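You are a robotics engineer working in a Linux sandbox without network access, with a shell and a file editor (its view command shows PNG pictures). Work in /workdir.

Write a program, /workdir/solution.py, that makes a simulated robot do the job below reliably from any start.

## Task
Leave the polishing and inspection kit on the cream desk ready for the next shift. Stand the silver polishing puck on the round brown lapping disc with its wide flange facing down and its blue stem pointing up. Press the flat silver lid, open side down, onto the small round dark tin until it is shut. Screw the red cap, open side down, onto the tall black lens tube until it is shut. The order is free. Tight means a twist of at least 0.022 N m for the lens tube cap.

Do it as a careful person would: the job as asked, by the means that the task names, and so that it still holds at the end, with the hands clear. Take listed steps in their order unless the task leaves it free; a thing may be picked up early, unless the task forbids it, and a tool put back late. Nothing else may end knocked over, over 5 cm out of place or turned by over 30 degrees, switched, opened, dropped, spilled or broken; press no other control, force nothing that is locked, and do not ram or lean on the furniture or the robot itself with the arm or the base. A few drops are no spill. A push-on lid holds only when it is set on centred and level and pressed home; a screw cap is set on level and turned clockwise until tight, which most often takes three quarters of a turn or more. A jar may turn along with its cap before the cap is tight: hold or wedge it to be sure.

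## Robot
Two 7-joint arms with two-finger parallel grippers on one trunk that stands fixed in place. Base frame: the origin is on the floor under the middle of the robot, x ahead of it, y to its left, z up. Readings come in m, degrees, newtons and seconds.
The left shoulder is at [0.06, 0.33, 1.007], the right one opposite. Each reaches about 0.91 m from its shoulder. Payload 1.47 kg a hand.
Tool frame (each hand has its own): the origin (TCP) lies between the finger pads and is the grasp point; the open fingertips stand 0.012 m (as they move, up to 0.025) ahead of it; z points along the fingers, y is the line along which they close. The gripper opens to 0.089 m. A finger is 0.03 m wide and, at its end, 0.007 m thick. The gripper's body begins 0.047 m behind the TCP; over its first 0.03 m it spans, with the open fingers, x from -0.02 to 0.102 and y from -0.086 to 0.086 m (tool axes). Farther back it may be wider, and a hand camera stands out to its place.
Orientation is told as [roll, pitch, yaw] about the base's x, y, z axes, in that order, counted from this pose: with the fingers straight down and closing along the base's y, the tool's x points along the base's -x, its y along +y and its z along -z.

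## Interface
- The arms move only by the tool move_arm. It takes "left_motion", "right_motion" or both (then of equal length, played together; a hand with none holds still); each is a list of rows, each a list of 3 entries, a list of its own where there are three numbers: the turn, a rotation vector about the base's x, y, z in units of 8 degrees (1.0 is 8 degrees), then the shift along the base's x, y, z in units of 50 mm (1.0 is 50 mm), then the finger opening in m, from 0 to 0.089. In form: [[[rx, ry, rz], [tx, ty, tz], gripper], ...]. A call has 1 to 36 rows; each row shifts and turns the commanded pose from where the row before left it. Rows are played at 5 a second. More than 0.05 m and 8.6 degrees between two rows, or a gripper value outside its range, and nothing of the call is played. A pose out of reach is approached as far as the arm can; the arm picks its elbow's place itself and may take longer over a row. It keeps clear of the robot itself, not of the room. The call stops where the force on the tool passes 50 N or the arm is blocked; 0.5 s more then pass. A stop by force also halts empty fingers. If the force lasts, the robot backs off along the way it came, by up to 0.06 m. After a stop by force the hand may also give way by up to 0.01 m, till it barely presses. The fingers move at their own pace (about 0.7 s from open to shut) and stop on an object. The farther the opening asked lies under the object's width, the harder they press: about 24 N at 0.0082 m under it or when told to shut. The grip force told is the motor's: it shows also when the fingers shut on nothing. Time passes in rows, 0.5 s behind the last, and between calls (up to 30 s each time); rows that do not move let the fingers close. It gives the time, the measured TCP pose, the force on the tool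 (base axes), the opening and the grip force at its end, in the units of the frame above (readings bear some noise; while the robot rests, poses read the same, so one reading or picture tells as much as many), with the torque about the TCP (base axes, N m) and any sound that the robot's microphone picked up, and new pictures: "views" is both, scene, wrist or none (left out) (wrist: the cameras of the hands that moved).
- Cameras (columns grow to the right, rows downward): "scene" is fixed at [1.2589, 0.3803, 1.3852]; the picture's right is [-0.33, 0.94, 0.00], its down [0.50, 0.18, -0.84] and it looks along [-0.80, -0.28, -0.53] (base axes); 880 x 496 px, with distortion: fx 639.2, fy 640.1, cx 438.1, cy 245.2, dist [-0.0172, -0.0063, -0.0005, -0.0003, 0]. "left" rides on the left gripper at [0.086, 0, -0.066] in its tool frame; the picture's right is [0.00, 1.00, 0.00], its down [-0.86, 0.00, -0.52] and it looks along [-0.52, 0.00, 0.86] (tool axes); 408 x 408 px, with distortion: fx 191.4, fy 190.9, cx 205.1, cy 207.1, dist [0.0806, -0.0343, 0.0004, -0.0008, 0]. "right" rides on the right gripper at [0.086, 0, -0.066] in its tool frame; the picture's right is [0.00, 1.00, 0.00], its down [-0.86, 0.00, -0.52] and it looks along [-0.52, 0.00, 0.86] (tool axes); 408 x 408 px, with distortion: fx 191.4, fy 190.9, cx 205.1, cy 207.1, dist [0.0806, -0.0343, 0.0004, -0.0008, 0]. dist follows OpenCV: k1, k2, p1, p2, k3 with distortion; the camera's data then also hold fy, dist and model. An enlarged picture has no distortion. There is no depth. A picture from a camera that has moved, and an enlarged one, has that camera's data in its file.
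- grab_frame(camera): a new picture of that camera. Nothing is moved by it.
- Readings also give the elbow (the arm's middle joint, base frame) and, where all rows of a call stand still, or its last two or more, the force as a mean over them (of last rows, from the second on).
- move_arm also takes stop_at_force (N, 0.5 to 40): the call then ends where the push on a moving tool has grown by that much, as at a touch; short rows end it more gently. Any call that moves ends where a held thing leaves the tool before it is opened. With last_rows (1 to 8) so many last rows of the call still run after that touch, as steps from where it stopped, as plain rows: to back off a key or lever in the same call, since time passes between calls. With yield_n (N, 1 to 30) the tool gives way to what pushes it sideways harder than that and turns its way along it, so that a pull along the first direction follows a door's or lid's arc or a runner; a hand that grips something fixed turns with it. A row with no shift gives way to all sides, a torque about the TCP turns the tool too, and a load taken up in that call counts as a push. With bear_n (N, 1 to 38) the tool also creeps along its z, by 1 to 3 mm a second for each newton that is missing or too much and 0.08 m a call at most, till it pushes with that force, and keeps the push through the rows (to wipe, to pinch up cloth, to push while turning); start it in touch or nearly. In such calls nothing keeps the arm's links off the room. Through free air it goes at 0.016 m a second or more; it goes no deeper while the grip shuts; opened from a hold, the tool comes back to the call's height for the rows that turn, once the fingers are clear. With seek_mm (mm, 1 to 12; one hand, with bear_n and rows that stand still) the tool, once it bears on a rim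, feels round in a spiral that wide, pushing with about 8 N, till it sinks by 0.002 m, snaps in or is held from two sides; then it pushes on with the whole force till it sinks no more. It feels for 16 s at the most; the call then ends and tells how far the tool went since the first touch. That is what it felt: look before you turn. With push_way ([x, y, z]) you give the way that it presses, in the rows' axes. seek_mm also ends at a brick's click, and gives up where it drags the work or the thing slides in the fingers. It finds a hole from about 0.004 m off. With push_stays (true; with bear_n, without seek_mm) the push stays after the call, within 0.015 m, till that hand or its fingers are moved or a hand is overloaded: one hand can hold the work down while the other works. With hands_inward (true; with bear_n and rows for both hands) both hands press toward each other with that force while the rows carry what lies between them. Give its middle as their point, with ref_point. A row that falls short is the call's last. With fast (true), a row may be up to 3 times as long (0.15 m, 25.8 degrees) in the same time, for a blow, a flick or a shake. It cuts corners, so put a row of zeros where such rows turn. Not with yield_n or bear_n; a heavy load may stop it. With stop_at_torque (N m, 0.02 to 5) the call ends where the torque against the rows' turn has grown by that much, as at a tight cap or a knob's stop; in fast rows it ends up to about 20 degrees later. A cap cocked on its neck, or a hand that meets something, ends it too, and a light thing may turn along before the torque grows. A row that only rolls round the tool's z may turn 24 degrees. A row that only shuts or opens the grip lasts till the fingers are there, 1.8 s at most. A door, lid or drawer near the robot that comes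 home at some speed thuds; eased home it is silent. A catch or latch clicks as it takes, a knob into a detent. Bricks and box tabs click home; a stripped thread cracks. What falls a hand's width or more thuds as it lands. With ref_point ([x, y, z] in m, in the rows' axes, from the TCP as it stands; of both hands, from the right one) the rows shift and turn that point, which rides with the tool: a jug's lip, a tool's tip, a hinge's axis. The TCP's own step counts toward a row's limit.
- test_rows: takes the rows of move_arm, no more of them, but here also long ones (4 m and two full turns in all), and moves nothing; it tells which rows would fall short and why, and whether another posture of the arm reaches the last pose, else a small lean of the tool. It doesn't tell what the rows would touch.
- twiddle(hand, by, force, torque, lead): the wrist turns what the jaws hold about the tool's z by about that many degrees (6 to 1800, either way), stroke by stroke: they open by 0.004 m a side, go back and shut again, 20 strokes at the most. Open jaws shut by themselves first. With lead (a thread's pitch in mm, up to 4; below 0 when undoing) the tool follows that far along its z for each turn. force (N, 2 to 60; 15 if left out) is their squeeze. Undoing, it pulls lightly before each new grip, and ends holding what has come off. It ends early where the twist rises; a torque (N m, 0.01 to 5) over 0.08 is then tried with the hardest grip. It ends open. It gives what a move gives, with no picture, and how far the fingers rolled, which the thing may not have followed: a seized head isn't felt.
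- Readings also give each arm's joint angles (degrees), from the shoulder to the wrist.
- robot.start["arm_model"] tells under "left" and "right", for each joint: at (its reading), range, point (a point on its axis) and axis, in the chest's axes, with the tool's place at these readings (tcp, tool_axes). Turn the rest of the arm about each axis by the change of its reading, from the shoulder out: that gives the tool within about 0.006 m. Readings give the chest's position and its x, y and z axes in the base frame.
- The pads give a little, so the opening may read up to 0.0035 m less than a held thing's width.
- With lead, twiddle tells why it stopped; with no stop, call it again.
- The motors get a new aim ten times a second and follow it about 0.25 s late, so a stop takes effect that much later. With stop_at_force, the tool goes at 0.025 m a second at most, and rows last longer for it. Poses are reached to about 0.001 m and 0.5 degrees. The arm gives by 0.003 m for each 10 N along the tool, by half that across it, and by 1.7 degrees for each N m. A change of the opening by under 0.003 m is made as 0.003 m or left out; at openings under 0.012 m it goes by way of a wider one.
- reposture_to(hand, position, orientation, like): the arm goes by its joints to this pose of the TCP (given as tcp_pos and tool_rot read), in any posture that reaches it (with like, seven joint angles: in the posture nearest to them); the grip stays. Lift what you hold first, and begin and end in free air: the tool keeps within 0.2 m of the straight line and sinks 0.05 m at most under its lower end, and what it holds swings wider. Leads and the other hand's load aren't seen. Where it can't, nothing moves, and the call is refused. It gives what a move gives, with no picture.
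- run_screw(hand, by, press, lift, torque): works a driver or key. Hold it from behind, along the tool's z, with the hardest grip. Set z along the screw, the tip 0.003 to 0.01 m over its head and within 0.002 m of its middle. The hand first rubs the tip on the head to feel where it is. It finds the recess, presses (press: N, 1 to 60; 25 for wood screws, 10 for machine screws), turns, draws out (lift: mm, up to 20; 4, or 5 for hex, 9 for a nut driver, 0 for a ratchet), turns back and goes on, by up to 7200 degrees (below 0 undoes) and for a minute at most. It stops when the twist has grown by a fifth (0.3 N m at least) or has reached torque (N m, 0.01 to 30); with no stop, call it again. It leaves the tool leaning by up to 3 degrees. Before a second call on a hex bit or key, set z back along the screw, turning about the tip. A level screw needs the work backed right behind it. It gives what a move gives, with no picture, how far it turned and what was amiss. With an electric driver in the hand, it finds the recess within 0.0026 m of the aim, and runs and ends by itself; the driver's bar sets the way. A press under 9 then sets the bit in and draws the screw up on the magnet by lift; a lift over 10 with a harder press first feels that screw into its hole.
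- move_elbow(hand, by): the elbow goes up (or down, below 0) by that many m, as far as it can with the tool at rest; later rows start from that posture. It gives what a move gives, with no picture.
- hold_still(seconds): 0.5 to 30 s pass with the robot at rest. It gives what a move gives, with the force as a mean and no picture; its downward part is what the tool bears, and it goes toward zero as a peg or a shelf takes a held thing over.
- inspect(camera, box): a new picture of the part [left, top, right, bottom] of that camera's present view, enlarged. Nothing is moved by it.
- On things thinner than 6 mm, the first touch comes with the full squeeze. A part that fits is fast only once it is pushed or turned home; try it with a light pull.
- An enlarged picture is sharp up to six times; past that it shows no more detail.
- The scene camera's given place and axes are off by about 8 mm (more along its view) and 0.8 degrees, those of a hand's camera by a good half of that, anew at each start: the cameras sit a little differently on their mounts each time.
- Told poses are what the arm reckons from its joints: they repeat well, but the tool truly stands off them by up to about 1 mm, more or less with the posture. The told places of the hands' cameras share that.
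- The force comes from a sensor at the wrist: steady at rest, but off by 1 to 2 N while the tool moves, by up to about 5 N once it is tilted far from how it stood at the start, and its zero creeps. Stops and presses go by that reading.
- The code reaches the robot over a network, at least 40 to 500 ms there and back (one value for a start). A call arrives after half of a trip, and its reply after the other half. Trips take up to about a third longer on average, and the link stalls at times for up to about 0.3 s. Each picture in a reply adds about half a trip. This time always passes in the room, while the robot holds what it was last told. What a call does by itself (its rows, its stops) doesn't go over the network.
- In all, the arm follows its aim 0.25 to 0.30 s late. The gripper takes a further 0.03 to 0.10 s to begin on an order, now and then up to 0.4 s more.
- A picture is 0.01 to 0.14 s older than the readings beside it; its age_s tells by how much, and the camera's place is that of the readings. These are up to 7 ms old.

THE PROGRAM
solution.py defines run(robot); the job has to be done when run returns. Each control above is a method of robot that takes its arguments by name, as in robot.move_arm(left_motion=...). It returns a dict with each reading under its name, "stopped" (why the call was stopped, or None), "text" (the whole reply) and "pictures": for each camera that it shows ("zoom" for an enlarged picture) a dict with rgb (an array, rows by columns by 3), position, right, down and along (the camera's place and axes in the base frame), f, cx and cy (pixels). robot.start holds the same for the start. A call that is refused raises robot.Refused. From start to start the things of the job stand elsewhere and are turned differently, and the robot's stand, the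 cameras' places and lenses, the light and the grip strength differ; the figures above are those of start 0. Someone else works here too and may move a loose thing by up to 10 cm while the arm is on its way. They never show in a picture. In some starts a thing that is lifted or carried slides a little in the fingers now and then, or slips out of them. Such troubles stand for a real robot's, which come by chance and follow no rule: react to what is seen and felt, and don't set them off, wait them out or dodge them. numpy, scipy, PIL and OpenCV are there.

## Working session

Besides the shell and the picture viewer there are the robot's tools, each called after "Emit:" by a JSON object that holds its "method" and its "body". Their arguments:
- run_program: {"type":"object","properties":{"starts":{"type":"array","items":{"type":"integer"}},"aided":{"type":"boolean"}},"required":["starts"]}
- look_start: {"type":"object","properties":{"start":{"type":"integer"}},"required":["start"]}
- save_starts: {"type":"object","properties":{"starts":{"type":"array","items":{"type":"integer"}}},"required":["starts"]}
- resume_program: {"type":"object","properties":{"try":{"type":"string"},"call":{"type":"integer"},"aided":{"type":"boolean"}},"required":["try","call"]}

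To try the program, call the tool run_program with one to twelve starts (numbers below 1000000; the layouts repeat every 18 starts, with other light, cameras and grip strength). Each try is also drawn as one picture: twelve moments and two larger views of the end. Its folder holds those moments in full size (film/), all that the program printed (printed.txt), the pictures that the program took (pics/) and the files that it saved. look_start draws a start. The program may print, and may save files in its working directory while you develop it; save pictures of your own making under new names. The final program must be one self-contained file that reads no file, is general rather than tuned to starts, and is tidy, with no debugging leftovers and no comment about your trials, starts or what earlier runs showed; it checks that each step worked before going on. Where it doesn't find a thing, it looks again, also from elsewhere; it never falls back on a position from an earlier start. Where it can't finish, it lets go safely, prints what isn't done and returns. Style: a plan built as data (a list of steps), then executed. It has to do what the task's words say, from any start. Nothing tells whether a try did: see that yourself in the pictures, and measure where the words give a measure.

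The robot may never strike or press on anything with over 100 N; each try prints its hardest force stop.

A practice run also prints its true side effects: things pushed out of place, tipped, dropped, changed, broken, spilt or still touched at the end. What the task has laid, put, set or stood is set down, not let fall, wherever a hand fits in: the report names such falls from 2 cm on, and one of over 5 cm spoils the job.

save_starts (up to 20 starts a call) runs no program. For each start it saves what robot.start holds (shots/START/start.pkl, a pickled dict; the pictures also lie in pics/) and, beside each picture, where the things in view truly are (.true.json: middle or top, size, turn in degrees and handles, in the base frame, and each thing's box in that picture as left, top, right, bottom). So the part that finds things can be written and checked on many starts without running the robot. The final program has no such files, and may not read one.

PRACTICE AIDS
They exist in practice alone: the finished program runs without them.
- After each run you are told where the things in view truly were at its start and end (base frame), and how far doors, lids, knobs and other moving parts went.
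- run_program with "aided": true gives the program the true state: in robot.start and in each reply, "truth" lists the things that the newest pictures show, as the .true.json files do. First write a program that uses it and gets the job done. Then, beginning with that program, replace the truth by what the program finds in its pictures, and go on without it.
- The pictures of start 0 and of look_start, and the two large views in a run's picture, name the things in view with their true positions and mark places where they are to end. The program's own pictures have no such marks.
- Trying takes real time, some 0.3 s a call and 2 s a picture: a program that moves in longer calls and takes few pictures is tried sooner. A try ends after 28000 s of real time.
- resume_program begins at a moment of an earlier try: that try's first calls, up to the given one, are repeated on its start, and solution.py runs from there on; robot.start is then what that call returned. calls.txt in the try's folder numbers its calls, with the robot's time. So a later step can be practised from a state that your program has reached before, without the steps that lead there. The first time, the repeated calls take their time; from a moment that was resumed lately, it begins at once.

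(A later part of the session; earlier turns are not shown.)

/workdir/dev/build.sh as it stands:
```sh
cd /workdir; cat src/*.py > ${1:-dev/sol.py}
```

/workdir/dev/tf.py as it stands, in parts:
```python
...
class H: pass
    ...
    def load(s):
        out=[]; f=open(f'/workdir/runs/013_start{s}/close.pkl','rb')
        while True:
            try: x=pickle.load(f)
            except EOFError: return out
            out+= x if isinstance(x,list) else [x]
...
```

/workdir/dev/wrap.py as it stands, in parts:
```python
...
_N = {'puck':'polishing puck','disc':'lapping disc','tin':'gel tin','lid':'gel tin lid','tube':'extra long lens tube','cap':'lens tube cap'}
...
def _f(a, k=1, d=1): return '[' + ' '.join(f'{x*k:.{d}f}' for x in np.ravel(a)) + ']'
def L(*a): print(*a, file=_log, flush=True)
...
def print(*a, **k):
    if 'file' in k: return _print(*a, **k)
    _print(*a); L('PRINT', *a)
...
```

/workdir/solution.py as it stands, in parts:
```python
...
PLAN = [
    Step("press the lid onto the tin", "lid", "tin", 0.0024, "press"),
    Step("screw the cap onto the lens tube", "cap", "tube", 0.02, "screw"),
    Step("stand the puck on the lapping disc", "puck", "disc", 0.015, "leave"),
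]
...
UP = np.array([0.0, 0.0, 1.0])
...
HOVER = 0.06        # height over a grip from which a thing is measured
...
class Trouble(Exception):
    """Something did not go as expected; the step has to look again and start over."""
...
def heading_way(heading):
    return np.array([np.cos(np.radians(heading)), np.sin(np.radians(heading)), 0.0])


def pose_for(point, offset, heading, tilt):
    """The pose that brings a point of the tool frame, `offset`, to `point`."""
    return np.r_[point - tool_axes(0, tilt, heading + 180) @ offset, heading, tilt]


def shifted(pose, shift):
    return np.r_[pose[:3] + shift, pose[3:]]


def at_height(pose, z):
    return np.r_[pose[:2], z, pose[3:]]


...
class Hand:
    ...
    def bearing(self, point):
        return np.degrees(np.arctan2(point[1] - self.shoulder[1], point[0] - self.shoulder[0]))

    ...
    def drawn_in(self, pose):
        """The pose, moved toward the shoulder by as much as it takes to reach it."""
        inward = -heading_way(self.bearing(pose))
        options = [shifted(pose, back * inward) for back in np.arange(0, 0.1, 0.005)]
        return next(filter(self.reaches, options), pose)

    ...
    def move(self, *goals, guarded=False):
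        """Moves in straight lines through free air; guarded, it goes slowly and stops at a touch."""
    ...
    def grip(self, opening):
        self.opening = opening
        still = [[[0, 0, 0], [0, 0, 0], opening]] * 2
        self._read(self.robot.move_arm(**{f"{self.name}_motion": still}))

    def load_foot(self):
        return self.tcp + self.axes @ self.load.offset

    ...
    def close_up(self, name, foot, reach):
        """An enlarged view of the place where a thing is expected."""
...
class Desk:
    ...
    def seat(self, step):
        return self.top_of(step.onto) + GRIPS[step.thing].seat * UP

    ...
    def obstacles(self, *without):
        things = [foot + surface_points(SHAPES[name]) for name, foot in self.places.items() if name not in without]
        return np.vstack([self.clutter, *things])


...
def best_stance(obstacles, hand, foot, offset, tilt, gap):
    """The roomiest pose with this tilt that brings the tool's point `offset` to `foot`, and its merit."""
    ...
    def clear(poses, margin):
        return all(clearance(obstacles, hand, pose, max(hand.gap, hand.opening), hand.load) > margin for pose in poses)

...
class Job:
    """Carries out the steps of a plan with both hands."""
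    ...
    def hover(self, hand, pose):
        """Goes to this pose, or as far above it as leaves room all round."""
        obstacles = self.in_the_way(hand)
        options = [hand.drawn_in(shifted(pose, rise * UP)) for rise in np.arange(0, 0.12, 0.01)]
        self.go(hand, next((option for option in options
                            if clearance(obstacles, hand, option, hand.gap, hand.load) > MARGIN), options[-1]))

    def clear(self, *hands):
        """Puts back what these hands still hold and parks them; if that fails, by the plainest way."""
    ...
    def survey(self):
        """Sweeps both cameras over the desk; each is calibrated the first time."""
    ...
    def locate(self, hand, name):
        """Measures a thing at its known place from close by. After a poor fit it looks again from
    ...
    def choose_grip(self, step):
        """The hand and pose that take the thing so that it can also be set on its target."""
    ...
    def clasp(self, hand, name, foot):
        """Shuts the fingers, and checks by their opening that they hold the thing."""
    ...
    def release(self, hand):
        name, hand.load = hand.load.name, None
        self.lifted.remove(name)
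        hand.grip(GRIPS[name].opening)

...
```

View /workdir/runs/036_start145/film.png

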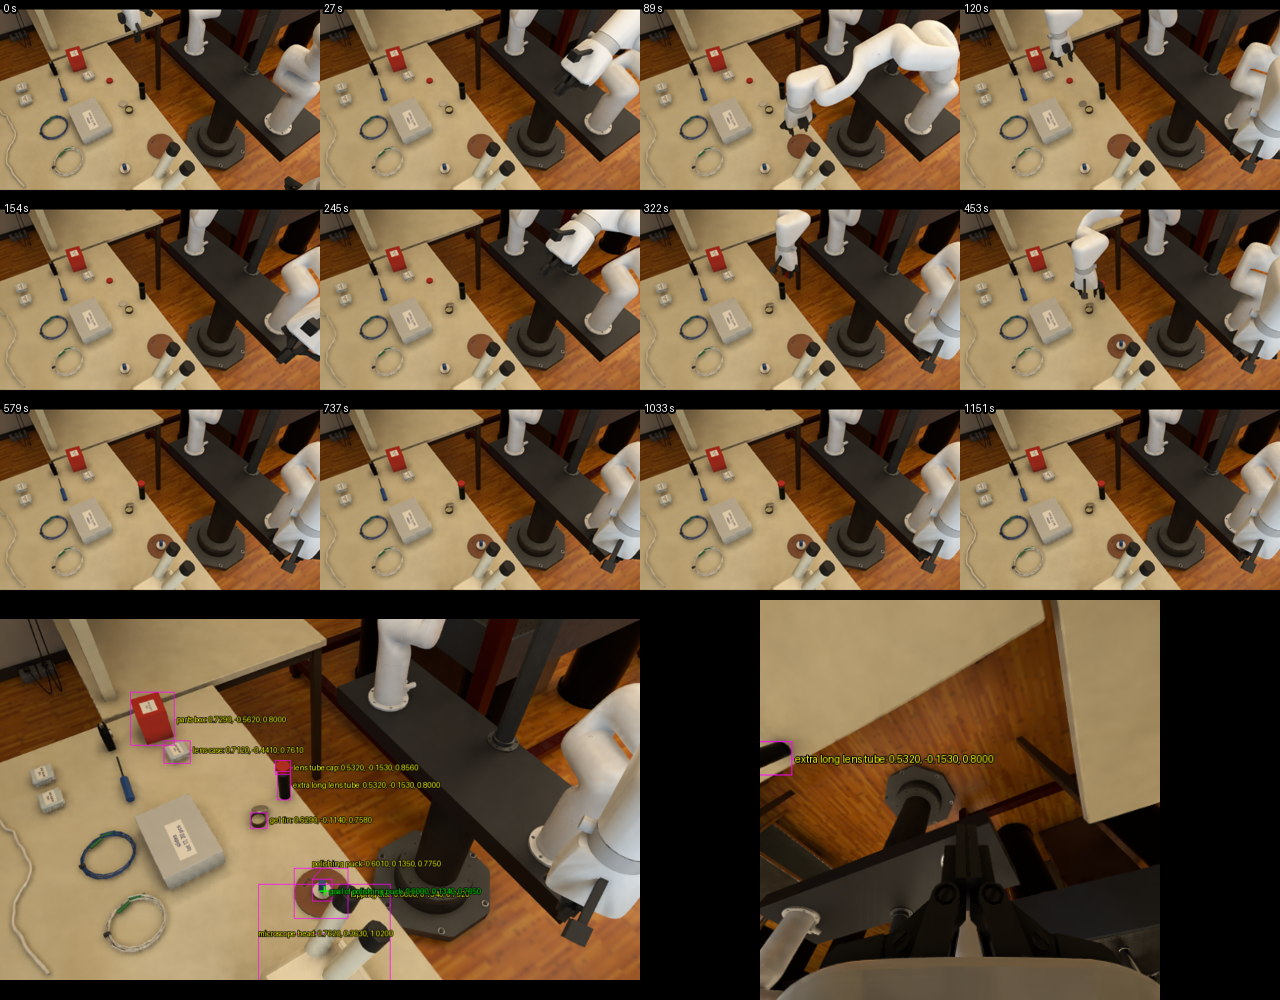

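```bash
cd /workdir; ls runs/036_start145/pics | grep zoom | grep png | tr '\n' ' '; python3 - <<'E'
from PIL import Image
import glob
fs=sorted(glob.glob('runs/036_start145/pics/*zoom*.png'))
print(len(fs))
sel=fs[12:13]+fs[-20:-9]
W=Image.new('RGB',(4*320,3*320))
for i,f in enumerate(sel):
    print(i,f)
    W.paste(Image.open(f).resize((320,320)),((i%4)*320,(i//4)*320))
W.save('dev/o145.png')
E
```

```text
057_zoom.png 060_zoom.png 062_zoom.png 065_zoom.png 067_zoom.png 070_zoom.png 077_zoom.png 080_zoom.png 082_zoom.png 085_zoom.png 087_zoom.png 089_zoom.png 137_zoom.png 192_zoom.png 200_zoom.png 207_zoom.png 210_zoom.png 227_zoom.png 241_zoom.png 248_zoom.png 253_zoom.png 262_zoom.png 263_zoom.png 269_zoom.png 272_zoom.png 316_zoom.png 318_zoom.png 362_zoom.png 364_zoom.png 408_zoom.png 410_zoom.png 454_zoom.png 456_zoom.png 500_zoom.png 502_zoom.png 545_zoom.png 547_zoom.png 591_zoom.png 593_zoom.png 636_zoom.png 638_zoom.png 681_zoom.png 683_zoom.png 43
0 runs/036_start145/pics/137_zoom.png
1 runs/036_start145/pics/269_zoom.png
2 runs/036_start145/pics/272_zoom.png
3 runs/036_start145/pics/316_zoom.png
4 runs/036_start145/pics/318_zoom.png
5 runs/036_start145/pics/362_zoom.png
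6 runs/036_start145/pics/364_zoom.png
7 runs/036_start145/pics/408_zoom.png
8 runs/036_start145/pics/410_zoom.png
9 runs/036_start145/pics/454_zoom.png
10 runs/036_start145/pics/456_zoom.png
11 runs/036_start145/pics/500_zoom.png
```

View /workdir/dev/o145.png

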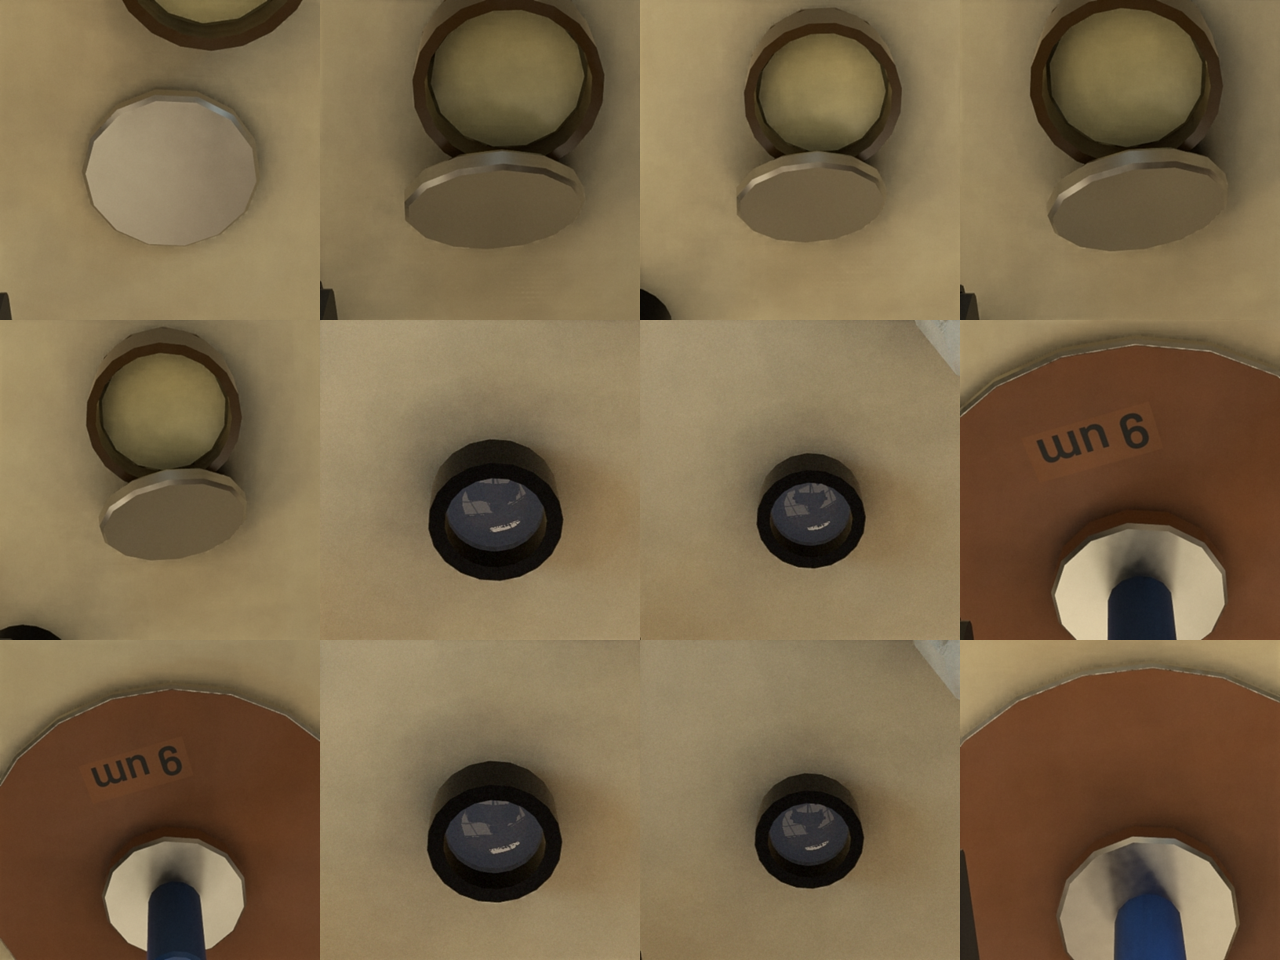

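```bash
cd /workdir && cat dev/dev.sh dev/wrap.py dev/fault2.py dev/ed.py dev/v.sh dev/sm.sh; cp solution.py old/solution_036.py; nproc
```

```text
cd /workdir; cat src/*.py > dev/sol.py; cat src/*.py dev/wrap.py > solution.py; python -c "import ast;ast.parse(open('/workdir/solution.py').read())"


# ======== development wrapper ========
import pickle as _pk, time as _tm, sys as _sys, traceback as _tb
_log = open("log.txt", "w")
_N = {'puck':'polishing puck','disc':'lapping disc','tin':'gel tin','lid':'gel tin lid','tube':'extra long lens tube','cap':'lens tube cap'}
_HANDS = []; _T = {}; _S = {'n': 0, 'clock': 0, 'fits': 0, 'digests': 0}
def _f(a, k=1, d=1): return '[' + ' '.join(f'{x*k:.{d}f}' for x in np.ravel(a)) + ']'
def L(*a): print(*a, file=_log, flush=True)
_print = print
class _Robot:
    def __init__(s, r):
        s.r = r; s.start = r.start; s.Refused = r.Refused; s.note(r.start)
        if not {'left', 'right'} <= set(r.start.get('pictures') or {}):
            s.start = dict(r.hold_still(seconds=0.5), pictures={c: r.grab_frame(camera=c)['pictures'][c] for c in ('left', 'right')})
    def note(s, o):
        for t in o.get('truth') or []:
            if t['name'] not in _N.values() or 'centre' not in t: continue
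            old = _T.get(t['name']); _T[t['name']] = t; n = [k for k in _N if _N[k] == t['name']][0]
            h = next((h for h in _HANDS if h.load and h.load.name == n), None)
            if h and h.name + '_tool_rot' not in o: continue
            if h:
                ax = tool_axes(*o[h.name + '_tool_rot']); d = np.array(t['centre']) - o[h.name + '_tcp_pos'] - ax @ h.load.offset - SHAPES[n].height / 2 * UP
                yaw = o[h.name + '_tool_rot'][2] + 180; d = np.array([d @ heading_way(yaw), d @ heading_way(yaw + 90), d[2], t['tilt'] / 2000])
                if _S.get('load') is not h.load or abs(d - _S['d']).max() > 0.0017: L('   HELD', n, _f(d[:3], 1000), 'tilt', t['tilt']); _S['d'] = d; _S['load'] = h.load
            elif old and (np.linalg.norm(np.subtract(old['centre'], t['centre'])) > 0.004 or abs(old['tilt'] - t['tilt']) > 2): L('   TRUTH', n, old['centre'], t['centre'], 'tilt', t['tilt'])
    def __getattr__(s, k):
        def call(**kw):
            o = getattr(s.r, k)(**kw); _S['n'] += 1; s.note(o)
            if k in ('move_arm', 'reposture_to', 'hold_still'):
                h = kw.get('hand') or ('left' if 'left_motion' in kw else 'right')
                fr = _sys._getframe(1); names = []
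                while fr and len(names) < 4:
                    if fr.f_code.co_name not in ('play', '<listcomp>', 'call', 'w'): names.append(fr.f_code.co_name)
                    fr = fr.f_back
                opt = {a: b for a, b in kw.items() if a.startswith(('stop', 'bear'))}
                L(_S['n'], f"{o['clock']:.0f}s", h[0], '<'.join(names[:3]), len(kw.get(h + '_motion', [])), *opt.values(), _f(o[h+'_tcp_pos'], 1000), _f(o[h+'_tool_rot']), 'F', _f(o[h+'_ft_force']), 'Tz', o[h+'_wrist_torque'][2], 'g', round(o[h+'_finger_gap']*1000, 1), *([o[h+'_grip_force']] if names[0] == 'grip' else []), 'j3/7', *[round(o[h+'_joint angles'][i]) for i in (2, 6)], __import__('re').sub(r'stopped in | \(\w+ hand\)|the |on the tool |by as much.*|\(the readings.*|; .*', '', o['stopped'] or '')[:70], *[l[:160] for l in o['text'].split('\n') if l and not l.startswith(('left', 'right', 'chest', 'clock', 'stop', 'truth', 'pic'))])
            return o
        return call
_fit = fit_shape
def fit_shape(view, shape, guess, *a):
    r = _fit(view, shape, guess, *a); name = [n for n in SHAPES if SHAPES[n] is shape][0]; _S['fits'] += 1
    t = _T.get(_N[name])
    L('   FIT', _S['fits'], name, _f(r.foot, 1000, 2), 'd', _f(r.foot - guess[:3], 1000, 1), f'sup {r.support:.2f}', *(['true', t['centre'][:2], t['foot_top_z'][0], t['tilt']] if t else []))
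    im = (np.exp(view.log) - 20).clip(0, 255); im[~view.free] = im[~view.free] * 0.7 + [0, 0, 60]; im = im.clip(0, 255).astype(np.uint8)
    for p in view.project(r.foot + visible_edges(shape, view.origin - r.foot)[0]): cv2.circle(im, tuple(p.round().astype(int).tolist()), 1, (0, 255, 0), -1)
    cv2.imwrite(f"fit{_S['fits']:02d}_{name}.jpg", im[..., ::-1])
    _pk.dump((dict(vars(view), log=(np.exp(view.log) - 20).round().astype(np.uint8)), name, guess, a), open(f"fit{_S['fits']:02d}.pkl", 'wb'))
    return r
_digest = Desk.digest
def _dg(s, sweeps, wanted):
    t = _tm.process_time(); _digest(s, sweeps, wanted); _S['digests'] += 1
    L('   DIGEST', f'{_tm.process_time()-t:.0f}s desk {s.height:.4f}', len(s.clutter), {n: _f(p[:2], 1000, 0) + (' e' + _f(p[:2] - _T[_N[n]]['centre'][:2], 1000, 0) if _N[n] in _T else '') for n, p in s.places.items()})
    _pk.dump(([[dict(vars(v), log=(np.exp(v.log) - 20).round().astype(np.uint8)) for v in vs] for vs in sweeps], [w.thing for w in wanted], vars(s)), open(f"digest{_S['digests']}.pkl", 'wb'))
Desk.digest = _dg
_hi = Hand.__init__
def _h(s, *a): _hi(s, *a); _HANDS.append(s)
Hand.__init__ = _h
_cal = Hand.fit_mount
def _cl(s, desk=None):
    r = _cal(s, desk); L('   MOUNT' if desk is None else '   REMOUNT', s.name, _f(s.mount[:3], 1000), _f(s.mount[3:], 1, 2), f'z{r*1000:.1f}'); return r
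Hand.fit_mount = _cl
_cg = Job.choose_grip
def _c(s, step):
    t = _tm.process_time(); h, p = _cg(s, step)
    L('   GRIP', step.thing, h.name, _f(p[3:]), f'bearing {h.bearing(p):.0f} room', round(1000 * clearance(s.desk.obstacles(step.thing), h, p, GRIPS[step.thing].opening), 1), f'{_tm.process_time()-t:.1f}s'); return h, p
Job.choose_grip = _c
_rt = route
def route(obstacles, hand, goal, lowest, front):
    t = _tm.process_time(); w = _rt(obstacles, hand, goal, lowest, front)
    if w[0][2] > lowest + 0.001 or len(w) > 3: L('   ROUTE', hand.load and hand.load.name, f'+{1000*(w[0][2]-lowest):.0f}', ['', 'via', 'detour'][len(w) - 3], f'({_tm.process_time()-t:.0f})')
    return w
def print(*a, **k):
    if 'file' in k: return _print(*a, **k)
    _print(*a); L('PRINT', *a)
_run = run
def run(robot):
    t = _tm.time(); _run(_Robot(robot)); L('real', round(_tm.time() - t), 'cpu', round(_tm.process_time()))
_rng = np.random.default_rng(int(_tm.time() * 1000) % 100000 + __import__('os').getpid()); _D = {'puck': [(60, 80), (0, 12)], 'lid': [(5, 13)]}
_la = Job.land
def _l(s, hand, step, heading, tilt):
    if _D.get(step.thing):
        d = _rng.uniform(*_D[step.thing].pop(0)); seat = s.desk.seat(step)
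        if d < 15: s.desk.places[step.thing] = seat
        way = hand.load.source[:3] - seat; way[2] = 0; way /= np.linalg.norm(way)
        hand.move(at_height(pose_for(seat + d / 1000 * way, hand.load.offset, heading, tilt), hand.tcp[2]))
        L('PRINT drop', step.thing, round(d)); hand.load = None; hand.grip(0.06); hand.grip(0.0); raise Trouble('forced drop')
    return _la(s, hand, step, heading, tilt)
Job.land = _l
_be = Hand.bear
def _b(s, poses, force, **o):
    if 'stop_at_torque' in o and not _S.get('fj'):
        r = _be(s, poses[:3], force, **o)
        if not r['stopped']: _S['fj'] = 1; L('PRINT false jam'); r = dict(r, stopped='x')
        return r
    return _be(s, poses, force, **o)
Hand.bear = _b
def sub(path, *pairs):
    path='/workdir/'+path; s=open(path).read()
    for a,b in pairs:
        assert s.count(a)==1, (path,a,s.count(a))
        s=s.replace(a,b)
    open(path,'w').write(s)
def span(path,a,b,new):
    path='/workdir/'+path; s=open(path).read(); i=s.index(a); j=s.index(b,i) if b else len(s)
    open(path,'w').write(s[:i]+new+s[j:])
sed -n "$2,$3p" runs/$1/log.txt | grep -v "settle\|move<sweep\|repose<\|unfold" | sed 's/ j3\/7 [-0-9]* / /; s/stopped in row/row/; s/([a-z]* hand): the//; s/<<genexpr>//; s/^   //; s/lean \[-*0.0 -*0.0\] //; s/<perform//; s/trouble while//' | cut -c1-${4:-135}
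for r in "$@"; do echo "== $r"; grep -v REMOUNT $r/log.txt | grep "PRINT\|HELD\|TRUTH\| MOUNT\|GRIP\|ROUTE [lcp]\|^real\|limit\|left the tool\|heard: th\|sup 0.[0-7]\|try_twist<screw 3" | sed 's/ j3\/7 [-0-9]* / /; s/stopped in row/row/; s/^   //; s/ bearing.* room/ room/; s/PRINT done: \([a-z]*\).*/DONE \1/; s/.*bear<try_twist.*Tz \([-0-9.]*\).*/TWIST \1/; s/ tilt 0$//; s/ [0-9.]*s$//; s/MOUNT.* z/z/; s/PRINT trouble while trying to \([a-z]*\)[^:]*:/TROUBLE \1:/; s/ lean \[-*0.0 -*0.0\]//' | uniq | cut -c1-130 | tr '\n' '|' ; echo; done
2
```

```bash
cd /workdir && python3 - <<'E'
import json,glob
t=json.load(open(glob.glob('shots/0/pics/*scene*.true.json')[0]))
t=t if isinstance(t,list) else t.get('things',t)
print([x for x in t if 'lid' in x['name']] or t[:1])
E
cat > dev/fault4.py <<'E'


# leaning-lid data
del PLAN[1:]
_rng = np.random.default_rng(int(_tm.time() * 1000) % 100000 + __import__('os').getpid()); _D = {'n': 0, 'a': _rng.uniform(0, 360)}
_la = Job.land
def _l(s, hand, step, heading, tilt):
    if _D['n'] < 4:
        _D['n'] += 1; _D['a'] += _rng.uniform(70, 110); d = _rng.uniform(21, 33); seat = s.desk.seat(step)
        hand.move(at_height(pose_for(seat + d / 1000 * heading_way(_D['a']), hand.load.offset, heading, tilt), hand.tcp[2]))
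        L('PRINT drop', round(d), round(_D['a']) % 360); hand.load = None; hand.grip(0.06); hand.grip(0.0); _D['tin'] = s.desk.places['tin'].copy(); _D['fell'] = 1
        raise Trouble('forced drop')
    return _la(s, hand, step, heading, tilt)
Job.land = _l
_pf = Job.perform
def _p(s, step):
    if _D.pop('fell', 0):
        s.survey()
        L('PRINT found', {n: _f(p, 1000, 0) for n, p in s.desk.places.items() if n in ('lid', 'tin')})
        tin = s.desk.places['tin'] = _D['tin']; s.desk.places.pop('lid', None)
        merit, pose, hand = max(((*best_stance(s.desk.obstacles(), h, tin, np.array([0.045, 0, 0.11]), 0, 0.0), h) for h in s.hands), key=lambda o: o[0] - np.linalg.norm(tin - o[2].shoulder))
        hand.grip(0.0); s.hover(hand, pose); s.locate(hand, 'tin'); tin = s.desk.places['tin']
        for k, p in enumerate((pose, pose_for(tin, np.array([0.045, 0, 0.11]), pose[3] + (50 if pose[3] < hand.bearing(tin) else -50), 0))):
            s.hover(hand, p); v = hand.close_up('tin', tin, 0.042)
            _pk.dump((dict(vars(v), log=(np.exp(v.log) - 20).round().astype(np.uint8)), tin, _T[_N['lid']], _T[_N['tin']]), open(f"lean{_D['n']}_{k}.pkl", 'wb'))
        t = _T[_N['lid']]; c = np.array(t['centre']); L('PRINT lid', {k: v for k, v in t.items() if k in ('centre', 'tilt', 'lean', 'foot_top_z')}, 'aside', _f((c - tin)[:2], 1000), round(np.linalg.norm((c - tin)[:2]) * 1000))
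        s.desk.places['lid'] = at_height(c, s.desk.height)
        if t['tilt'] > 8:
            h, pose = s.choose_grip(step); s.clear(*[o for o in s.hands if o is not h])
            h.grip(0.06); s.hover(h, shifted(pose, HOVER * UP)); h.move(h.drawn_in(at_height(pose, h.tcp[2])))
            h.move(shifted(pose, 0.003 * UP), guarded=True); s.clasp(h, 'lid', s.desk.places['lid'])
            away = np.r_[(c - tin)[:2], 0]; away /= np.linalg.norm(away)
            h.move(shifted(h.pose, 0.004 * UP), shifted(h.pose, 0.025 * away))
            s.desk.places['lid'] = at_height(h.load_foot(), s.desk.height); s.release(h)
        elif c[2] > s.desk.height + 0.012: s.desk.places['lid'] = at_height(c, s.desk.seat(step)[2])
    return _pf(s, step)
Job.perform = _p
E
sh dev/dev.sh && cat dev/fault4.py >> solution.py
```

```text
[{'name': 'gel tin lid', 'centre': [0.525, -0.17, 0.752], 'size': [0.041, 0.041, 0.005], 'yaw': -90.0, 'tilt': 0, 'foot_top_z': [0.75, 0.755], 'box': [259, 295, 285, 312]}]
```

Emit:
{"method": "run_program", "body": {"starts": [145,142,94,149], "aided": true}}

```text
start 145: the program ran to its end; ended at 663 s after 440 calls; force stops 0; side effects: none; picture: runs/037_start145/film.png
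truly, at the start (base frame, m): polishing puck middle [0.784, 0.145, 0.771], turned -16.0 degrees; lapping disc middle [0.6, 0.134, 0.752], turned 26.0 degrees; gel tin middle [0.629, -0.114, 0.758], turned -2.0 degrees; extra long lens tube middle [0.53, -0.153, 0.8], turned 148.0 degrees; spare amplifier middle [0.62, 0.89, 1.03], turned -108.0 degrees; spare lamp supply current dial middle [0.444, 0.863, 0.848], turned to 0.0 degrees (shut 0.0, open 180.0); lens tube cap middle [0.627, -0.35, 0.756], turned -90.0 degrees; mounted lens middle [0.6, 0.503, 0.756], turned -90.0 degrees; gel tin lid middle [0.637, -0.17, 0.752], turned -90.0 degrees; spare lamp supply middle [0.62, 0.89, 0.85], turned -108.0 degrees; stereo microscope power button middle [0.633, 0.433, 0.778], slid to -0.0 (shut 0.0, open 0.002); lens case middle [0.712, -0.441, 0.761], turned -90.0 degrees; microscope head middle [0.762, 0.363, 1.02], slid to 0.0238 (shut 0.0, open 0.024); parts box middle [0.729, -0.562, 0.8], turned -96.0 degrees; parts box middle [0.817, -0.15, 0.775], turned -90.0 degrees
truly, at the end (base frame, m): polishing puck middle [0.784, 0.145, 0.771], turned -16.0 degrees; lapping disc middle [0.6, 0.134, 0.752], turned 26.0 degrees; gel tin middle [0.629, -0.114, 0.758], turned -2.0 degrees; extra long lens tube middle [0.53, -0.153, 0.8], turned 148.0 degrees; mounted lens middle [0.6, 0.503, 0.756], turned -90.0 degrees; microscope head middle [0.762, 0.363, 1.02], slid to 0.0238 (shut 0.0, open 0.024); microscope zoom knob middle [0.786, 0.41, 1.01], turned to 0.0 degrees (shut 0.0, open 120.0); lens tube cap middle [0.627, -0.35, 0.756], turned -90.0 degrees; parts box middle [0.729, -0.562, 0.8], turned -96.0 degrees; spare lamp supply current dial middle [0.444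, 0.863, 0.848], turned to 0.0 degrees (shut 0.0, open 180.0); lens case middle [0.712, -0.441, 0.761], turned -90.0 degrees
truly, parts that move: spare lamp supply current dial turns from 0 (shut) to 180 (open) degrees: 0 at the start, 0 to 0 on the way, 0 at the end; stereo microscope power button slides from 0 (shut) to 2 (open) mm: -0 at the start, -0 to -0 on the way, -0 at the end; microscope head slides from 0 (shut) to 24 (open) mm: 23.8 at the start, 23.8 to 23.8 on the way, 23.8 at the end; microscope zoom knob turns from 0 (shut) to 120 (open) degrees: 0 at the start, 0 to 0 on the way, 0 at the end
trouble while trying to press the lid onto the tin: the left camera has nothing to be calibrated on
trouble while trying to press the lid onto the tin: the left camera has nothing to be calibrated on
trouble while trying to press the lid onto the tin: the left camera has nothing to be calibrated on
trouble while trying to press the lid onto the tin: the left camera has nothing to be calibrated on
trouble while trying to press the lid onto the tin: the left camera has nothing to be calibrated on
trouble while trying to press the lid onto the tin: the left camera has nothing to be calibrated on
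trouble while trying to press the lid onto the tin: the left camera has nothing to be calibrated on
trouble while trying to press the lid onto the tin: the left camera has nothing to be calibrated on
trouble while trying to press the lid onto the tin: the left camera has nothing to be calibrated on
trouble while trying to press the lid onto the tin: the left camera has nothing to be calibrated on
trouble while trying to press the lid onto the tin: the left camera has nothing to be calibrated on
trouble while trying to press the lid onto the tin: the left camera has nothing to be calibrated on
not done: press the lid onto the tin

start 142: the program ran to its end; ended at 1181 s after 608 calls; force stops 0; side effects: none; picture: runs/037_start142/film.png
truly, at the start (base frame, m): polishing puck middle [0.753, 0.151, 0.771], turned -35.0 degrees; lapping disc middle [0.635, 0.129, 0.752], turned -5.0 degrees; gel tin middle [0.627, -0.006, 0.758], turned 171.0 degrees; extra long lens tube middle [0.544, -0.163, 0.8], turned -109.0 degrees; lens tube cap middle [0.57, -0.28, 0.756], turned -90.0 degrees; gel tin lid middle [0.58, -0.1, 0.752], turned -90.0 degrees; spare lamp supply current dial middle [0.444, 0.863, 0.848], turned to 0.0 degrees (shut 0.0, open 180.0); mounted lens middle [0.6, 0.503, 0.756], turned -90.0 degrees; spare amplifier middle [0.62, 0.89, 1.03], turned -108.0 degrees; lens case middle [0.655, -0.371, 0.761], turned -90.0 degrees; stereo microscope power button middle [0.633, 0.433, 0.778], slid to -0.0 (shut 0.0, open 0.002); microscope head middle [0.762, 0.363, 1.02], slid to 0.0238 (shut 0.0, open 0.024); parts box middle [0.76, -0.08, 0.775], turned -90.0 degrees
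truly, at the end (base frame, m): polishing puck middle [0.753, 0.151, 0.771], turned -35.0 degrees; lapping disc middle [0.635, 0.129, 0.752], turned -5.0 degrees; gel tin middle [0.627, -0.006, 0.758], turned 171.0 degrees; extra long lens tube middle [0.544, -0.163, 0.8], turned -109.0 degrees; mounted lens middle [0.6, 0.503, 0.756], turned -90.0 degrees; microscope head middle [0.762, 0.363, 1.02], slid to 0.0238 (shut 0.0, open 0.024); parts box middle [0.672, -0.492, 0.8], turned -96.0 degrees; microscope zoom knob middle [0.786, 0.41, 1.01], turned to 0.0 degrees (shut 0.0, open 120.0); lens tube cap middle [0.57, -0.28, 0.756], turned -90.0 degrees; lens case middle [0.655, -0.371, 0.761], turned -90.0 degrees; spare lamp supply current dial middle [0.444, 0.863, 0.848], turned to 0.0 degrees (shut 0.0, open 180.0)
truly, parts that move: spare lamp supply current dial turns from 0 (shut) to 180 (open) degrees: 0 at the start, 0 to 0 on the way, 0 at the end; stereo microscope power button slides from 0 (shut) to 2 (open) mm: -0 at the start, -0 to -0 on the way, -0 at the end; microscope head slides from 0 (shut) to 24 (open) mm: 23.8 at the start, 23.8 to 23.8 on the way, 23.8 at the end; microscope zoom knob turns from 0 (shut) to 120 (open) degrees: 0 at the start, 0 to 0 on the way, 0 at the end; microscope focus knob turns from 0 (shut) to 300 (open) degrees: 297.5 at the start, 297.5 to 297.5 on the way, 297.5 at the end
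trouble while trying to press the lid onto the tin: forced drop
trouble while trying to press the lid onto the tin: the lid slipped out of the fingers
trouble while trying to press the lid onto the tin: the lid is not where it was expected
trouble while trying to press the lid onto the tin: no grip takes the lid to the tin
trouble while trying to press the lid onto the tin: the lid is not where it was expected
trouble while trying to press the lid onto the tin: the lid is not where it was expected
trouble while trying to press the lid onto the tin: no grip takes the lid to the tin
trouble while trying to press the lid onto the tin: the lid is not where it was expected
trouble while trying to press the lid onto the tin: no grip takes the lid to the tin
trouble while trying to press the lid onto the tin: the lid is not where it was expected
trouble while trying to press the lid onto the tin: the lid is not where it was expected
trouble while trying to press the lid onto the tin: the lid is not where it was expected
not done: press the lid onto the tin

start 94: the program ran to its end; ended at 972 s after 605 calls; force stops 0; side effects: none; picture: runs/037_start94/film.png
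truly, at the start (base frame, m): polishing puck middle [0.717, 0.125, 0.771], turned -87.0 degrees; lapping disc middle [0.589, 0.081, 0.752], turned -34.0 degrees; gel tin middle [0.64, -0.051, 0.758], turned -68.0 degrees; extra long lens tube middle [0.693, -0.203, 0.8], turned -117.0 degrees; lens tube cap middle [0.57, -0.235, 0.756], turned -90.0 degrees; spare lamp supply current dial middle [0.444, 0.863, 0.848], turned to 0.0 degrees (shut 0.0, open 180.0); mounted lens middle [0.6, 0.503, 0.756], turned -90.0 degrees; gel tin lid middle [0.58, -0.055, 0.752], turned -90.0 degrees; stereo microscope power button middle [0.633, 0.433, 0.778], slid to -0.0 (shut 0.0, open 0.002); spare amplifier middle [0.62, 0.89, 1.03], turned -108.0 degrees; lens case middle [0.655, -0.326, 0.761], turned -90.0 degrees; microscope head middle [0.762, 0.363, 1.02], slid to 0.0238 (shut 0.0, open 0.024); parts box middle [0.672, -0.447, 0.8], turned -96.0 degrees
truly, at the end (base frame, m): polishing puck middle [0.717, 0.125, 0.771], turned -87.0 degrees; lapping disc middle [0.589, 0.081, 0.752], turned -34.0 degrees; gel tin middle [0.64, -0.051, 0.758], turned -68.0 degrees; extra long lens tube middle [0.693, -0.203, 0.8], turned -117.0 degrees; mounted lens middle [0.6, 0.503, 0.756], turned -90.0 degrees; microscope head middle [0.762, 0.363, 1.02], slid to 0.0238 (shut 0.0, open 0.024); parts box middle [0.672, -0.447, 0.8], turned -96.0 degrees; microscope zoom knob middle [0.786, 0.41, 1.01], turned to 0.0 degrees (shut 0.0, open 120.0); lens case middle [0.655, -0.326, 0.761], turned -90.0 degrees; spare lamp supply current dial middle [0.444, 0.863, 0.848], turned to 0.0 degrees (shut 0.0, open 180.0); lens tube cap middle [0.57, -0.235, 0.756], turned -90.0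 degrees
truly, parts that move: spare lamp supply current dial turns from 0 (shut) to 180 (open) degrees: 0 at the start, 0 to 0 on the way, 0 at the end; stereo microscope power button slides from 0 (shut) to 2 (open) mm: -0 at the start, -0 to -0 on the way, -0 at the end; microscope head slides from 0 (shut) to 24 (open) mm: 23.8 at the start, 23.8 to 23.8 on the way, 23.8 at the end; microscope zoom knob turns from 0 (shut) to 120 (open) degrees: 0 at the start, 0 to 0 on the way, 0 at the end
trouble while trying to press the lid onto the tin: forced drop
trouble while trying to press the lid onto the tin: no grip takes the lid to the tin
trouble while trying to press the lid onto the tin: the lid is not where it was expected
trouble while trying to press the lid onto the tin: the lid is not where it was expected
trouble while trying to press the lid onto the tin: no grip takes the lid to the tin
trouble while trying to press the lid onto the tin: the lid is not where it was expected
trouble while trying to press the lid onto the tin: the lid is not where it was expected
trouble while trying to press the lid onto the tin: the lid is not where it was expected
trouble while trying to press the lid onto the tin: the lid is not where it was expected
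trouble while trying to press the lid onto the tin: the lid is not where it was expected
trouble while trying to press the lid onto the tin: the lid is not where it was expected
trouble while trying to press the lid onto the tin: the lid is not where it was expected
not done: press the lid onto the tin

start 149: the program ran to its end; ended at 1013 s after 647 calls; force stops 0; side effects: none; picture: runs/037_start149/film.png
truly, at the start (base frame, m): polishing puck middle [0.699, 0.179, 0.771], turned 76.0 degrees; lapping disc middle [0.569, 0.187, 0.752], turned 92.0 degrees; gel tin middle [0.562, 0.07, 0.758], turned -73.0 degrees; extra long lens tube middle [0.57, -0.186, 0.8], turned -76.0 degrees; spare lamp supply current dial middle [0.444, 0.863, 0.848], turned to 0.0 degrees (shut 0.0, open 180.0); spare amplifier middle [0.62, 0.89, 1.03], turned -108.0 degrees; lens tube cap middle [0.57, -0.251, 0.756], turned -90.0 degrees; gel tin lid middle [0.58, -0.071, 0.752], turned -90.0 degrees; spare lamp supply middle [0.62, 0.89, 0.85], turned -108.0 degrees; mounted lens middle [0.6, 0.503, 0.756], turned -90.0 degrees; stereo microscope power button middle [0.633, 0.433, 0.778], slid to -0.0 (shut 0.0, open 0.002); lens case middle [0.655, -0.342, 0.761], turned -90.0 degrees; microscope zoom knob middle [0.786, 0.41, 1.01], turned to 0.0 degrees (shut 0.0, open 120.0); microscope head middle [0.762, 0.363, 1.02], slid to 0.0238 (shut 0.0, open 0.024); parts box middle [0.76, -0.051, 0.775], turned -90.0 degrees; parts box middle [0.672, -0.463, 0.8], turned -96.0 degrees
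truly, at the end (base frame, m): polishing puck middle [0.699, 0.179, 0.771], turned 76.0 degrees; lapping disc middle [0.569, 0.187, 0.752], turned 92.0 degrees; gel tin middle [0.562, 0.07, 0.758], turned -73.0 degrees; extra long lens tube middle [0.57, -0.186, 0.8], turned -76.0 degrees; mounted lens middle [0.6, 0.503, 0.756], turned -90.0 degrees; microscope head middle [0.762, 0.363, 1.02], slid to 0.0238 (shut 0.0, open 0.024); parts box middle [0.672, -0.463, 0.8], turned -96.0 degrees; microscope zoom knob middle [0.786, 0.41, 1.01], turned to 0.0 degrees (shut 0.0, open 120.0); lens case middle [0.655, -0.342, 0.761], turned -90.0 degrees; lens tube cap middle [0.57, -0.251, 0.756], turned -90.0 degrees; spare lamp supply current dial middle [0.444, 0.863, 0.848], turned to 0.0 degrees (shut 0.0, open 180.0)
truly, parts that move: spare lamp supply current dial turns from 0 (shut) to 180 (open) degrees: 0 at the start, 0 to 0 on the way, 0 at the end; stereo microscope power button slides from 0 (shut) to 2 (open) mm: -0 at the start, -0 to -0 on the way, -0 at the end; microscope zoom knob turns from 0 (shut) to 120 (open) degrees: 0 at the start, 0 to 0 on the way, 0 at the end; microscope head slides from 0 (shut) to 24 (open) mm: 23.8 at the start, 23.8 to 23.8 on the way, 23.8 at the end; microscope focus knob turns from 0 (shut) to 300 (open) degrees: 297.5 at the start, 297.5 to 297.5 on the way, 297.5 at the end
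trouble while trying to press the lid onto the tin: forced drop
trouble while trying to press the lid onto the tin: forced drop
trouble while trying to press the lid onto the tin: the lid is not where it was expected
trouble while trying to press the lid onto the tin: the lid is not where it was expected
trouble while trying to press the lid onto the tin: the lid is not where it was expected
trouble while trying to press the lid onto the tin: the lid is not where it was expected
trouble while trying to press the lid onto the tin: the lid is not where it was expected
trouble while trying to press the lid onto the tin: the lid is not where it was expected
trouble while trying to press the lid onto the tin: the lid is not where it was expected
trouble while trying to press the lid onto the tin: the lid is not where it was expected
trouble while trying to press the lid onto the tin: the lid is not where it was expected
trouble while trying to press the lid onto the tin: the lid is not where it was expected
not done: press the lid onto the tin
```

```bash
cd /workdir && sh dev/build.sh solution.py; for s in 142 94 149; do echo "=== $s"; grep -n "PRINT\|TRUTH\|DIGEST\|GRIP\|FIT.*\(lid\|tin\)" runs/037_start$s/log.txt | awk '/PRINT drop/{p=1} p' | head -28 | cut -c1-200; done
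```

```text
=== 142
105:PRINT drop 27 59
106:   TRUTH lid [0.641, 0.016, 0.789] [0.641, 0.019, 0.763] tilt 31
109:PRINT trouble while trying to press the lid onto the tin: forced drop
132:   DIGEST 20s desk 0.7505 23007 {'lid': '[647 17] e[6 -2]', 'tin': '[626 -8] e[-0 -2]'}
133:PRINT found {'lid': '[647 17 751]', 'tin': '[626 -8 751]'}
137:   FIT 15 tin [627.05 -6.55 750.69] d [0.0 0.1 0.2] sup 0.72 true [0.627, -0.006] 0.75 0
140:PRINT lid {'centre': [0.641, 0.019, 0.763], 'tilt': 31, 'foot_top_z': [0.75, 0.776]} aside [13.9 25.6] 29
141:   GRIP lid right [41.0 15.0] bearing 31 room 3.9 1.5s
149:   TRUTH lid [0.653, 0.04, 0.763] [0.651, 0.038, 0.752] tilt 0
151:   GRIP lid right [102.0 0.0] bearing 32 room 4.1 1.4s
154:   FIT 16 lid [651.11 37.07 749.68] d [-1.7 -3.2 -0.8] sup 0.94 true [0.651, 0.038] 0.75 0
165:   FIT 17 tin [627.10 -6.68 750.44] d [0.0 -0.1 0.1] sup 0.95 true [0.627, -0.006] 0.75 0
168:PRINT trouble while trying to press the lid onto the tin: the lid slipped out of the fingers
191:   DIGEST 21s desk 0.7504 23822 {'lid': '[598 -0] e[2 3]', 'tin': '[629 -5] e[2 1]'}
192:   GRIP lid right [81.5 0.0] bearing 32 room 2.2 1.5s
196:   FIT 18 lid [596.73 -5.78 748.36] d [-0.8 -5.3 -2.0] sup 0.49 true [0.596, -0.003] 0.746 30
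198:   FIT 19 lid [594.84 -12.21 749.74] d [-2.7 -11.7 -0.6] sup 0.37 true [0.596, -0.003] 0.746 30
199:PRINT trouble while trying to press the lid onto the tin: the lid is not where it was expected
222:   DIGEST 20s desk 0.7504 21209 {'lid': '[598 1] e[2 4]', 'tin': '[628 -5] e[1 1]'}
223:PRINT trouble while trying to press the lid onto the tin: no grip takes the lid to the tin
244:   DIGEST 18s desk 0.7504 23194 {'lid': '[600 -7] e[4 -4]', 'tin': '[629 -5] e[2 1]'}
245:   GRIP lid right [0.8 0.0] bearing 31 room 8.5 1.3s
249:   FIT 20 lid [593.06 -1.29 748.49] d [-7.1 6.1 -1.9] sup 0.42 true [0.596, -0.003] 0.746 30
251:   FIT 21 lid [619.25 -5.51 748.71] d [19.1 1.9 -1.7] sup 0.55 true [0.596, -0.003] 0.746 30
252:PRINT trouble while trying to press the lid onto the tin: the lid is not where it was expected
275:   DIGEST 18s desk 0.7504 25537 {'lid': '[597 1] e[1 4]', 'tin': '[629 -5] e[2 1]'}
276:   GRIP lid left [-11.5 0.0] bearing -32 room 11.2 1.4s
280:   FIT 22 lid [596.52 0.62 749.10] d [-0.8 -0.1 -1.3] sup 0.30 true [0.596, -0.003] 0.746 30
=== 94
104:PRINT drop 27 174
105:   TRUTH lid [0.614, -0.05, 0.788] [0.612, -0.049, 0.763] tilt 32
108:PRINT trouble while trying to press the lid onto the tin: forced drop
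131:   DIGEST 16s desk 0.7496 22178 {'lid': '[615 -48] e[3 1]', 'tin': '[643 -51] e[3 -0]'}
132:PRINT found {'lid': '[615 -48 750]', 'tin': '[643 -51 750]'}
136:   FIT 14 tin [638.78 -52.56 749.67] d [-0.3 0.1 0.0] sup 0.81 true [0.64, -0.051] 0.75 0
139:PRINT lid {'centre': [0.612, -0.049, 0.763], 'tilt': 32, 'foot_top_z': [0.75, 0.777]} aside [-26.8 3.6] 27
140:PRINT trouble while trying to press the lid onto the tin: no grip takes the lid to the tin
163:   DIGEST 16s desk 0.7496 24711 {'lid': '[615 -46] e[3 3]', 'tin': '[643 -51] e[3 -0]'}
164:   GRIP lid right [-12.9 0.0] bearing 27 room 8.4 1.6s
168:   FIT 15 lid [610.50 -52.76 748.22] d [-4.1 -6.5 -1.4] sup 0.18 true [0.612, -0.049] 0.75 32
170:   FIT 16 lid [633.67 -49.57 747.63] d [19.1 -3.3 -2.0] sup 0.47 true [0.612, -0.049] 0.75 32
171:PRINT trouble while trying to press the lid onto the tin: the lid is not where it was expected
194:   DIGEST 17s desk 0.7496 21216 {'lid': '[615 -48] e[3 1]', 'tin': '[643 -51] e[3 -0]'}
195:   GRIP lid right [-3.1 0.0] bearing 27 room 8.5 1.5s
199:   FIT 17 lid [612.51 -54.23 749.08] d [-2.8 -6.0 -0.6] sup 0.24 true [0.612, -0.049] 0.75 32
201:   FIT 18 lid [635.63 -52.30 751.63] d [20.3 -4.0 2.0] sup 0.45 true [0.612, -0.049] 0.75 32
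202:PRINT trouble while trying to press the lid onto the tin: the lid is not where it was expected
225:   DIGEST 16s desk 0.7496 22483 {'lid': '[616 -46] e[4 3]', 'tin': '[643 -51] e[3 -0]'}
226:PRINT trouble while trying to press the lid onto the tin: no grip takes the lid to the tin
247:   DIGEST 14s desk 0.7496 24449 {'lid': '[612 -54] e[0 -5]', 'tin': '[642 -51] e[2 -0]'}
248:   GRIP lid right [26.6 0.0] bearing 27 room 3.6 1.4s
252:   FIT 19 lid [623.16 -50.01 766.80] d [11.1 3.6 0.2] sup 0.25 true [0.612, -0.049] 0.75 32
254:   FIT 20 lid [621.99 -50.45 766.75] d [9.9 3.2 0.1] sup 0.27 true [0.612, -0.049] 0.75 32
255:PRINT trouble while trying to press the lid onto the tin: the lid is not where it was expected
278:   DIGEST 14s desk 0.7496 21544 {'lid': '[524 56] e[-88 105]', 'tin': '[643 -51] e[3 -0]'}
279:   GRIP lid right [39.8 5.0] bearing 40 room 40.0 1.2s
283:   FIT 21 lid [512.29 50.11 748.60] d [-11.4 -5.9 -1.0] sup 0.14 true [0.612, -0.049] 0.75 32
=== 149
106:PRINT drop 32 44
107:   TRUTH lid [0.585, 0.092, 0.788] [0.572, 0.084, 0.768] tilt 0
110:PRINT trouble while trying to press the lid onto the tin: forced drop
133:   DIGEST 18s desk 0.7506 23024 {'lid': '[573 87] e[1 3]', 'tin': '[573 87] e[11 17]'}
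134:PRINT found {'lid': '[573 87 768]', 'tin': '[573 87 751]'}
138:   FIT 15 tin [560.90 70.83 751.00] d [0.2 0.0 0.4] sup 0.57 true [0.562, 0.07] 0.75 0
140:   FIT 16 tin [561.10 70.95 750.73] d [0.4 0.2 0.1] sup 0.54 true [0.562, 0.07] 0.75 0
143:PRINT lid {'centre': [0.572, 0.084, 0.768], 'tilt': 0, 'foot_top_z': [0.766, 0.771]} aside [11.1 13.2] 17
144:   GRIP lid left [54.3 0.0] bearing -26 room 7.0 1.2s
147:   FIT 17 lid [570.96 84.39 766.03] d [-1.0 0.4 -1.6] sup 0.87 true [0.572, 0.084] 0.766 0
156:   FIT 18 tin [560.99 70.92 750.92] d [0.1 0.1 0.3] sup 0.97 true [0.562, 0.07] 0.75 0
158:PRINT drop 24 138
159:   TRUTH lid [0.544, 0.086, 0.797] [0.518, 0.118, 0.752] tilt 180
162:PRINT trouble while trying to press the lid onto the tin: forced drop
185:   DIGEST 15s desk 0.7506 23232 {'tin': '[561 71] e[-1 1]', 'lid': '[571 84] e[53 -34]'}
186:PRINT found {'tin': '[561 71 751]', 'lid': '[571 84 768]'}
190:   FIT 19 tin [560.73 70.88 750.95] d [-0.3 -0.0 0.4] sup 0.90 true [0.562, 0.07] 0.75 0
193:PRINT lid {'centre': [0.518, 0.118, 0.752], 'tilt': 180, 'foot_top_z': [0.75, 0.755]} aside [-42.7 47.1] 64
194:   GRIP lid left [-54.8 0.0] bearing -25 room 6.1 1.3s
201:PRINT trouble while trying to press the lid onto the tin: the lid is not where it was expected
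224:   DIGEST 17s desk 0.7506 21319 {'lid': '[519 121] e[2 4]', 'tin': '[563 73] e[1 3]'}
225:   GRIP lid left [-34.4 0.0] bearing -24 room 28.7 1.1s
229:   FIT 20 lid [515.78 118.53 750.01] d [-3.6 -2.8 -0.6] sup 0.92 true [0.517, 0.117] 0.75 180
236:PRINT trouble while trying to press the lid onto the tin: the lid is not where it was expected
259:   DIGEST 18s desk 0.7506 23143 {'lid': '[504 231] e[-13 117]', 'tin': '[563 74] e[1 4]'}
260:   GRIP lid left [-12.5 0.0] bearing -13 room 29.6 1.0s
264:   FIT 21 lid [496.09 225.63 751.04] d [-7.4 -5.9 0.4] sup 0.14 true [0.517, 0.114] 0.75 180
266:   FIT 22 lid [490.82 211.41 751.96] d [-12.7 -20.1 1.4] sup 0.21 true [0.517, 0.114] 0.75 180
```

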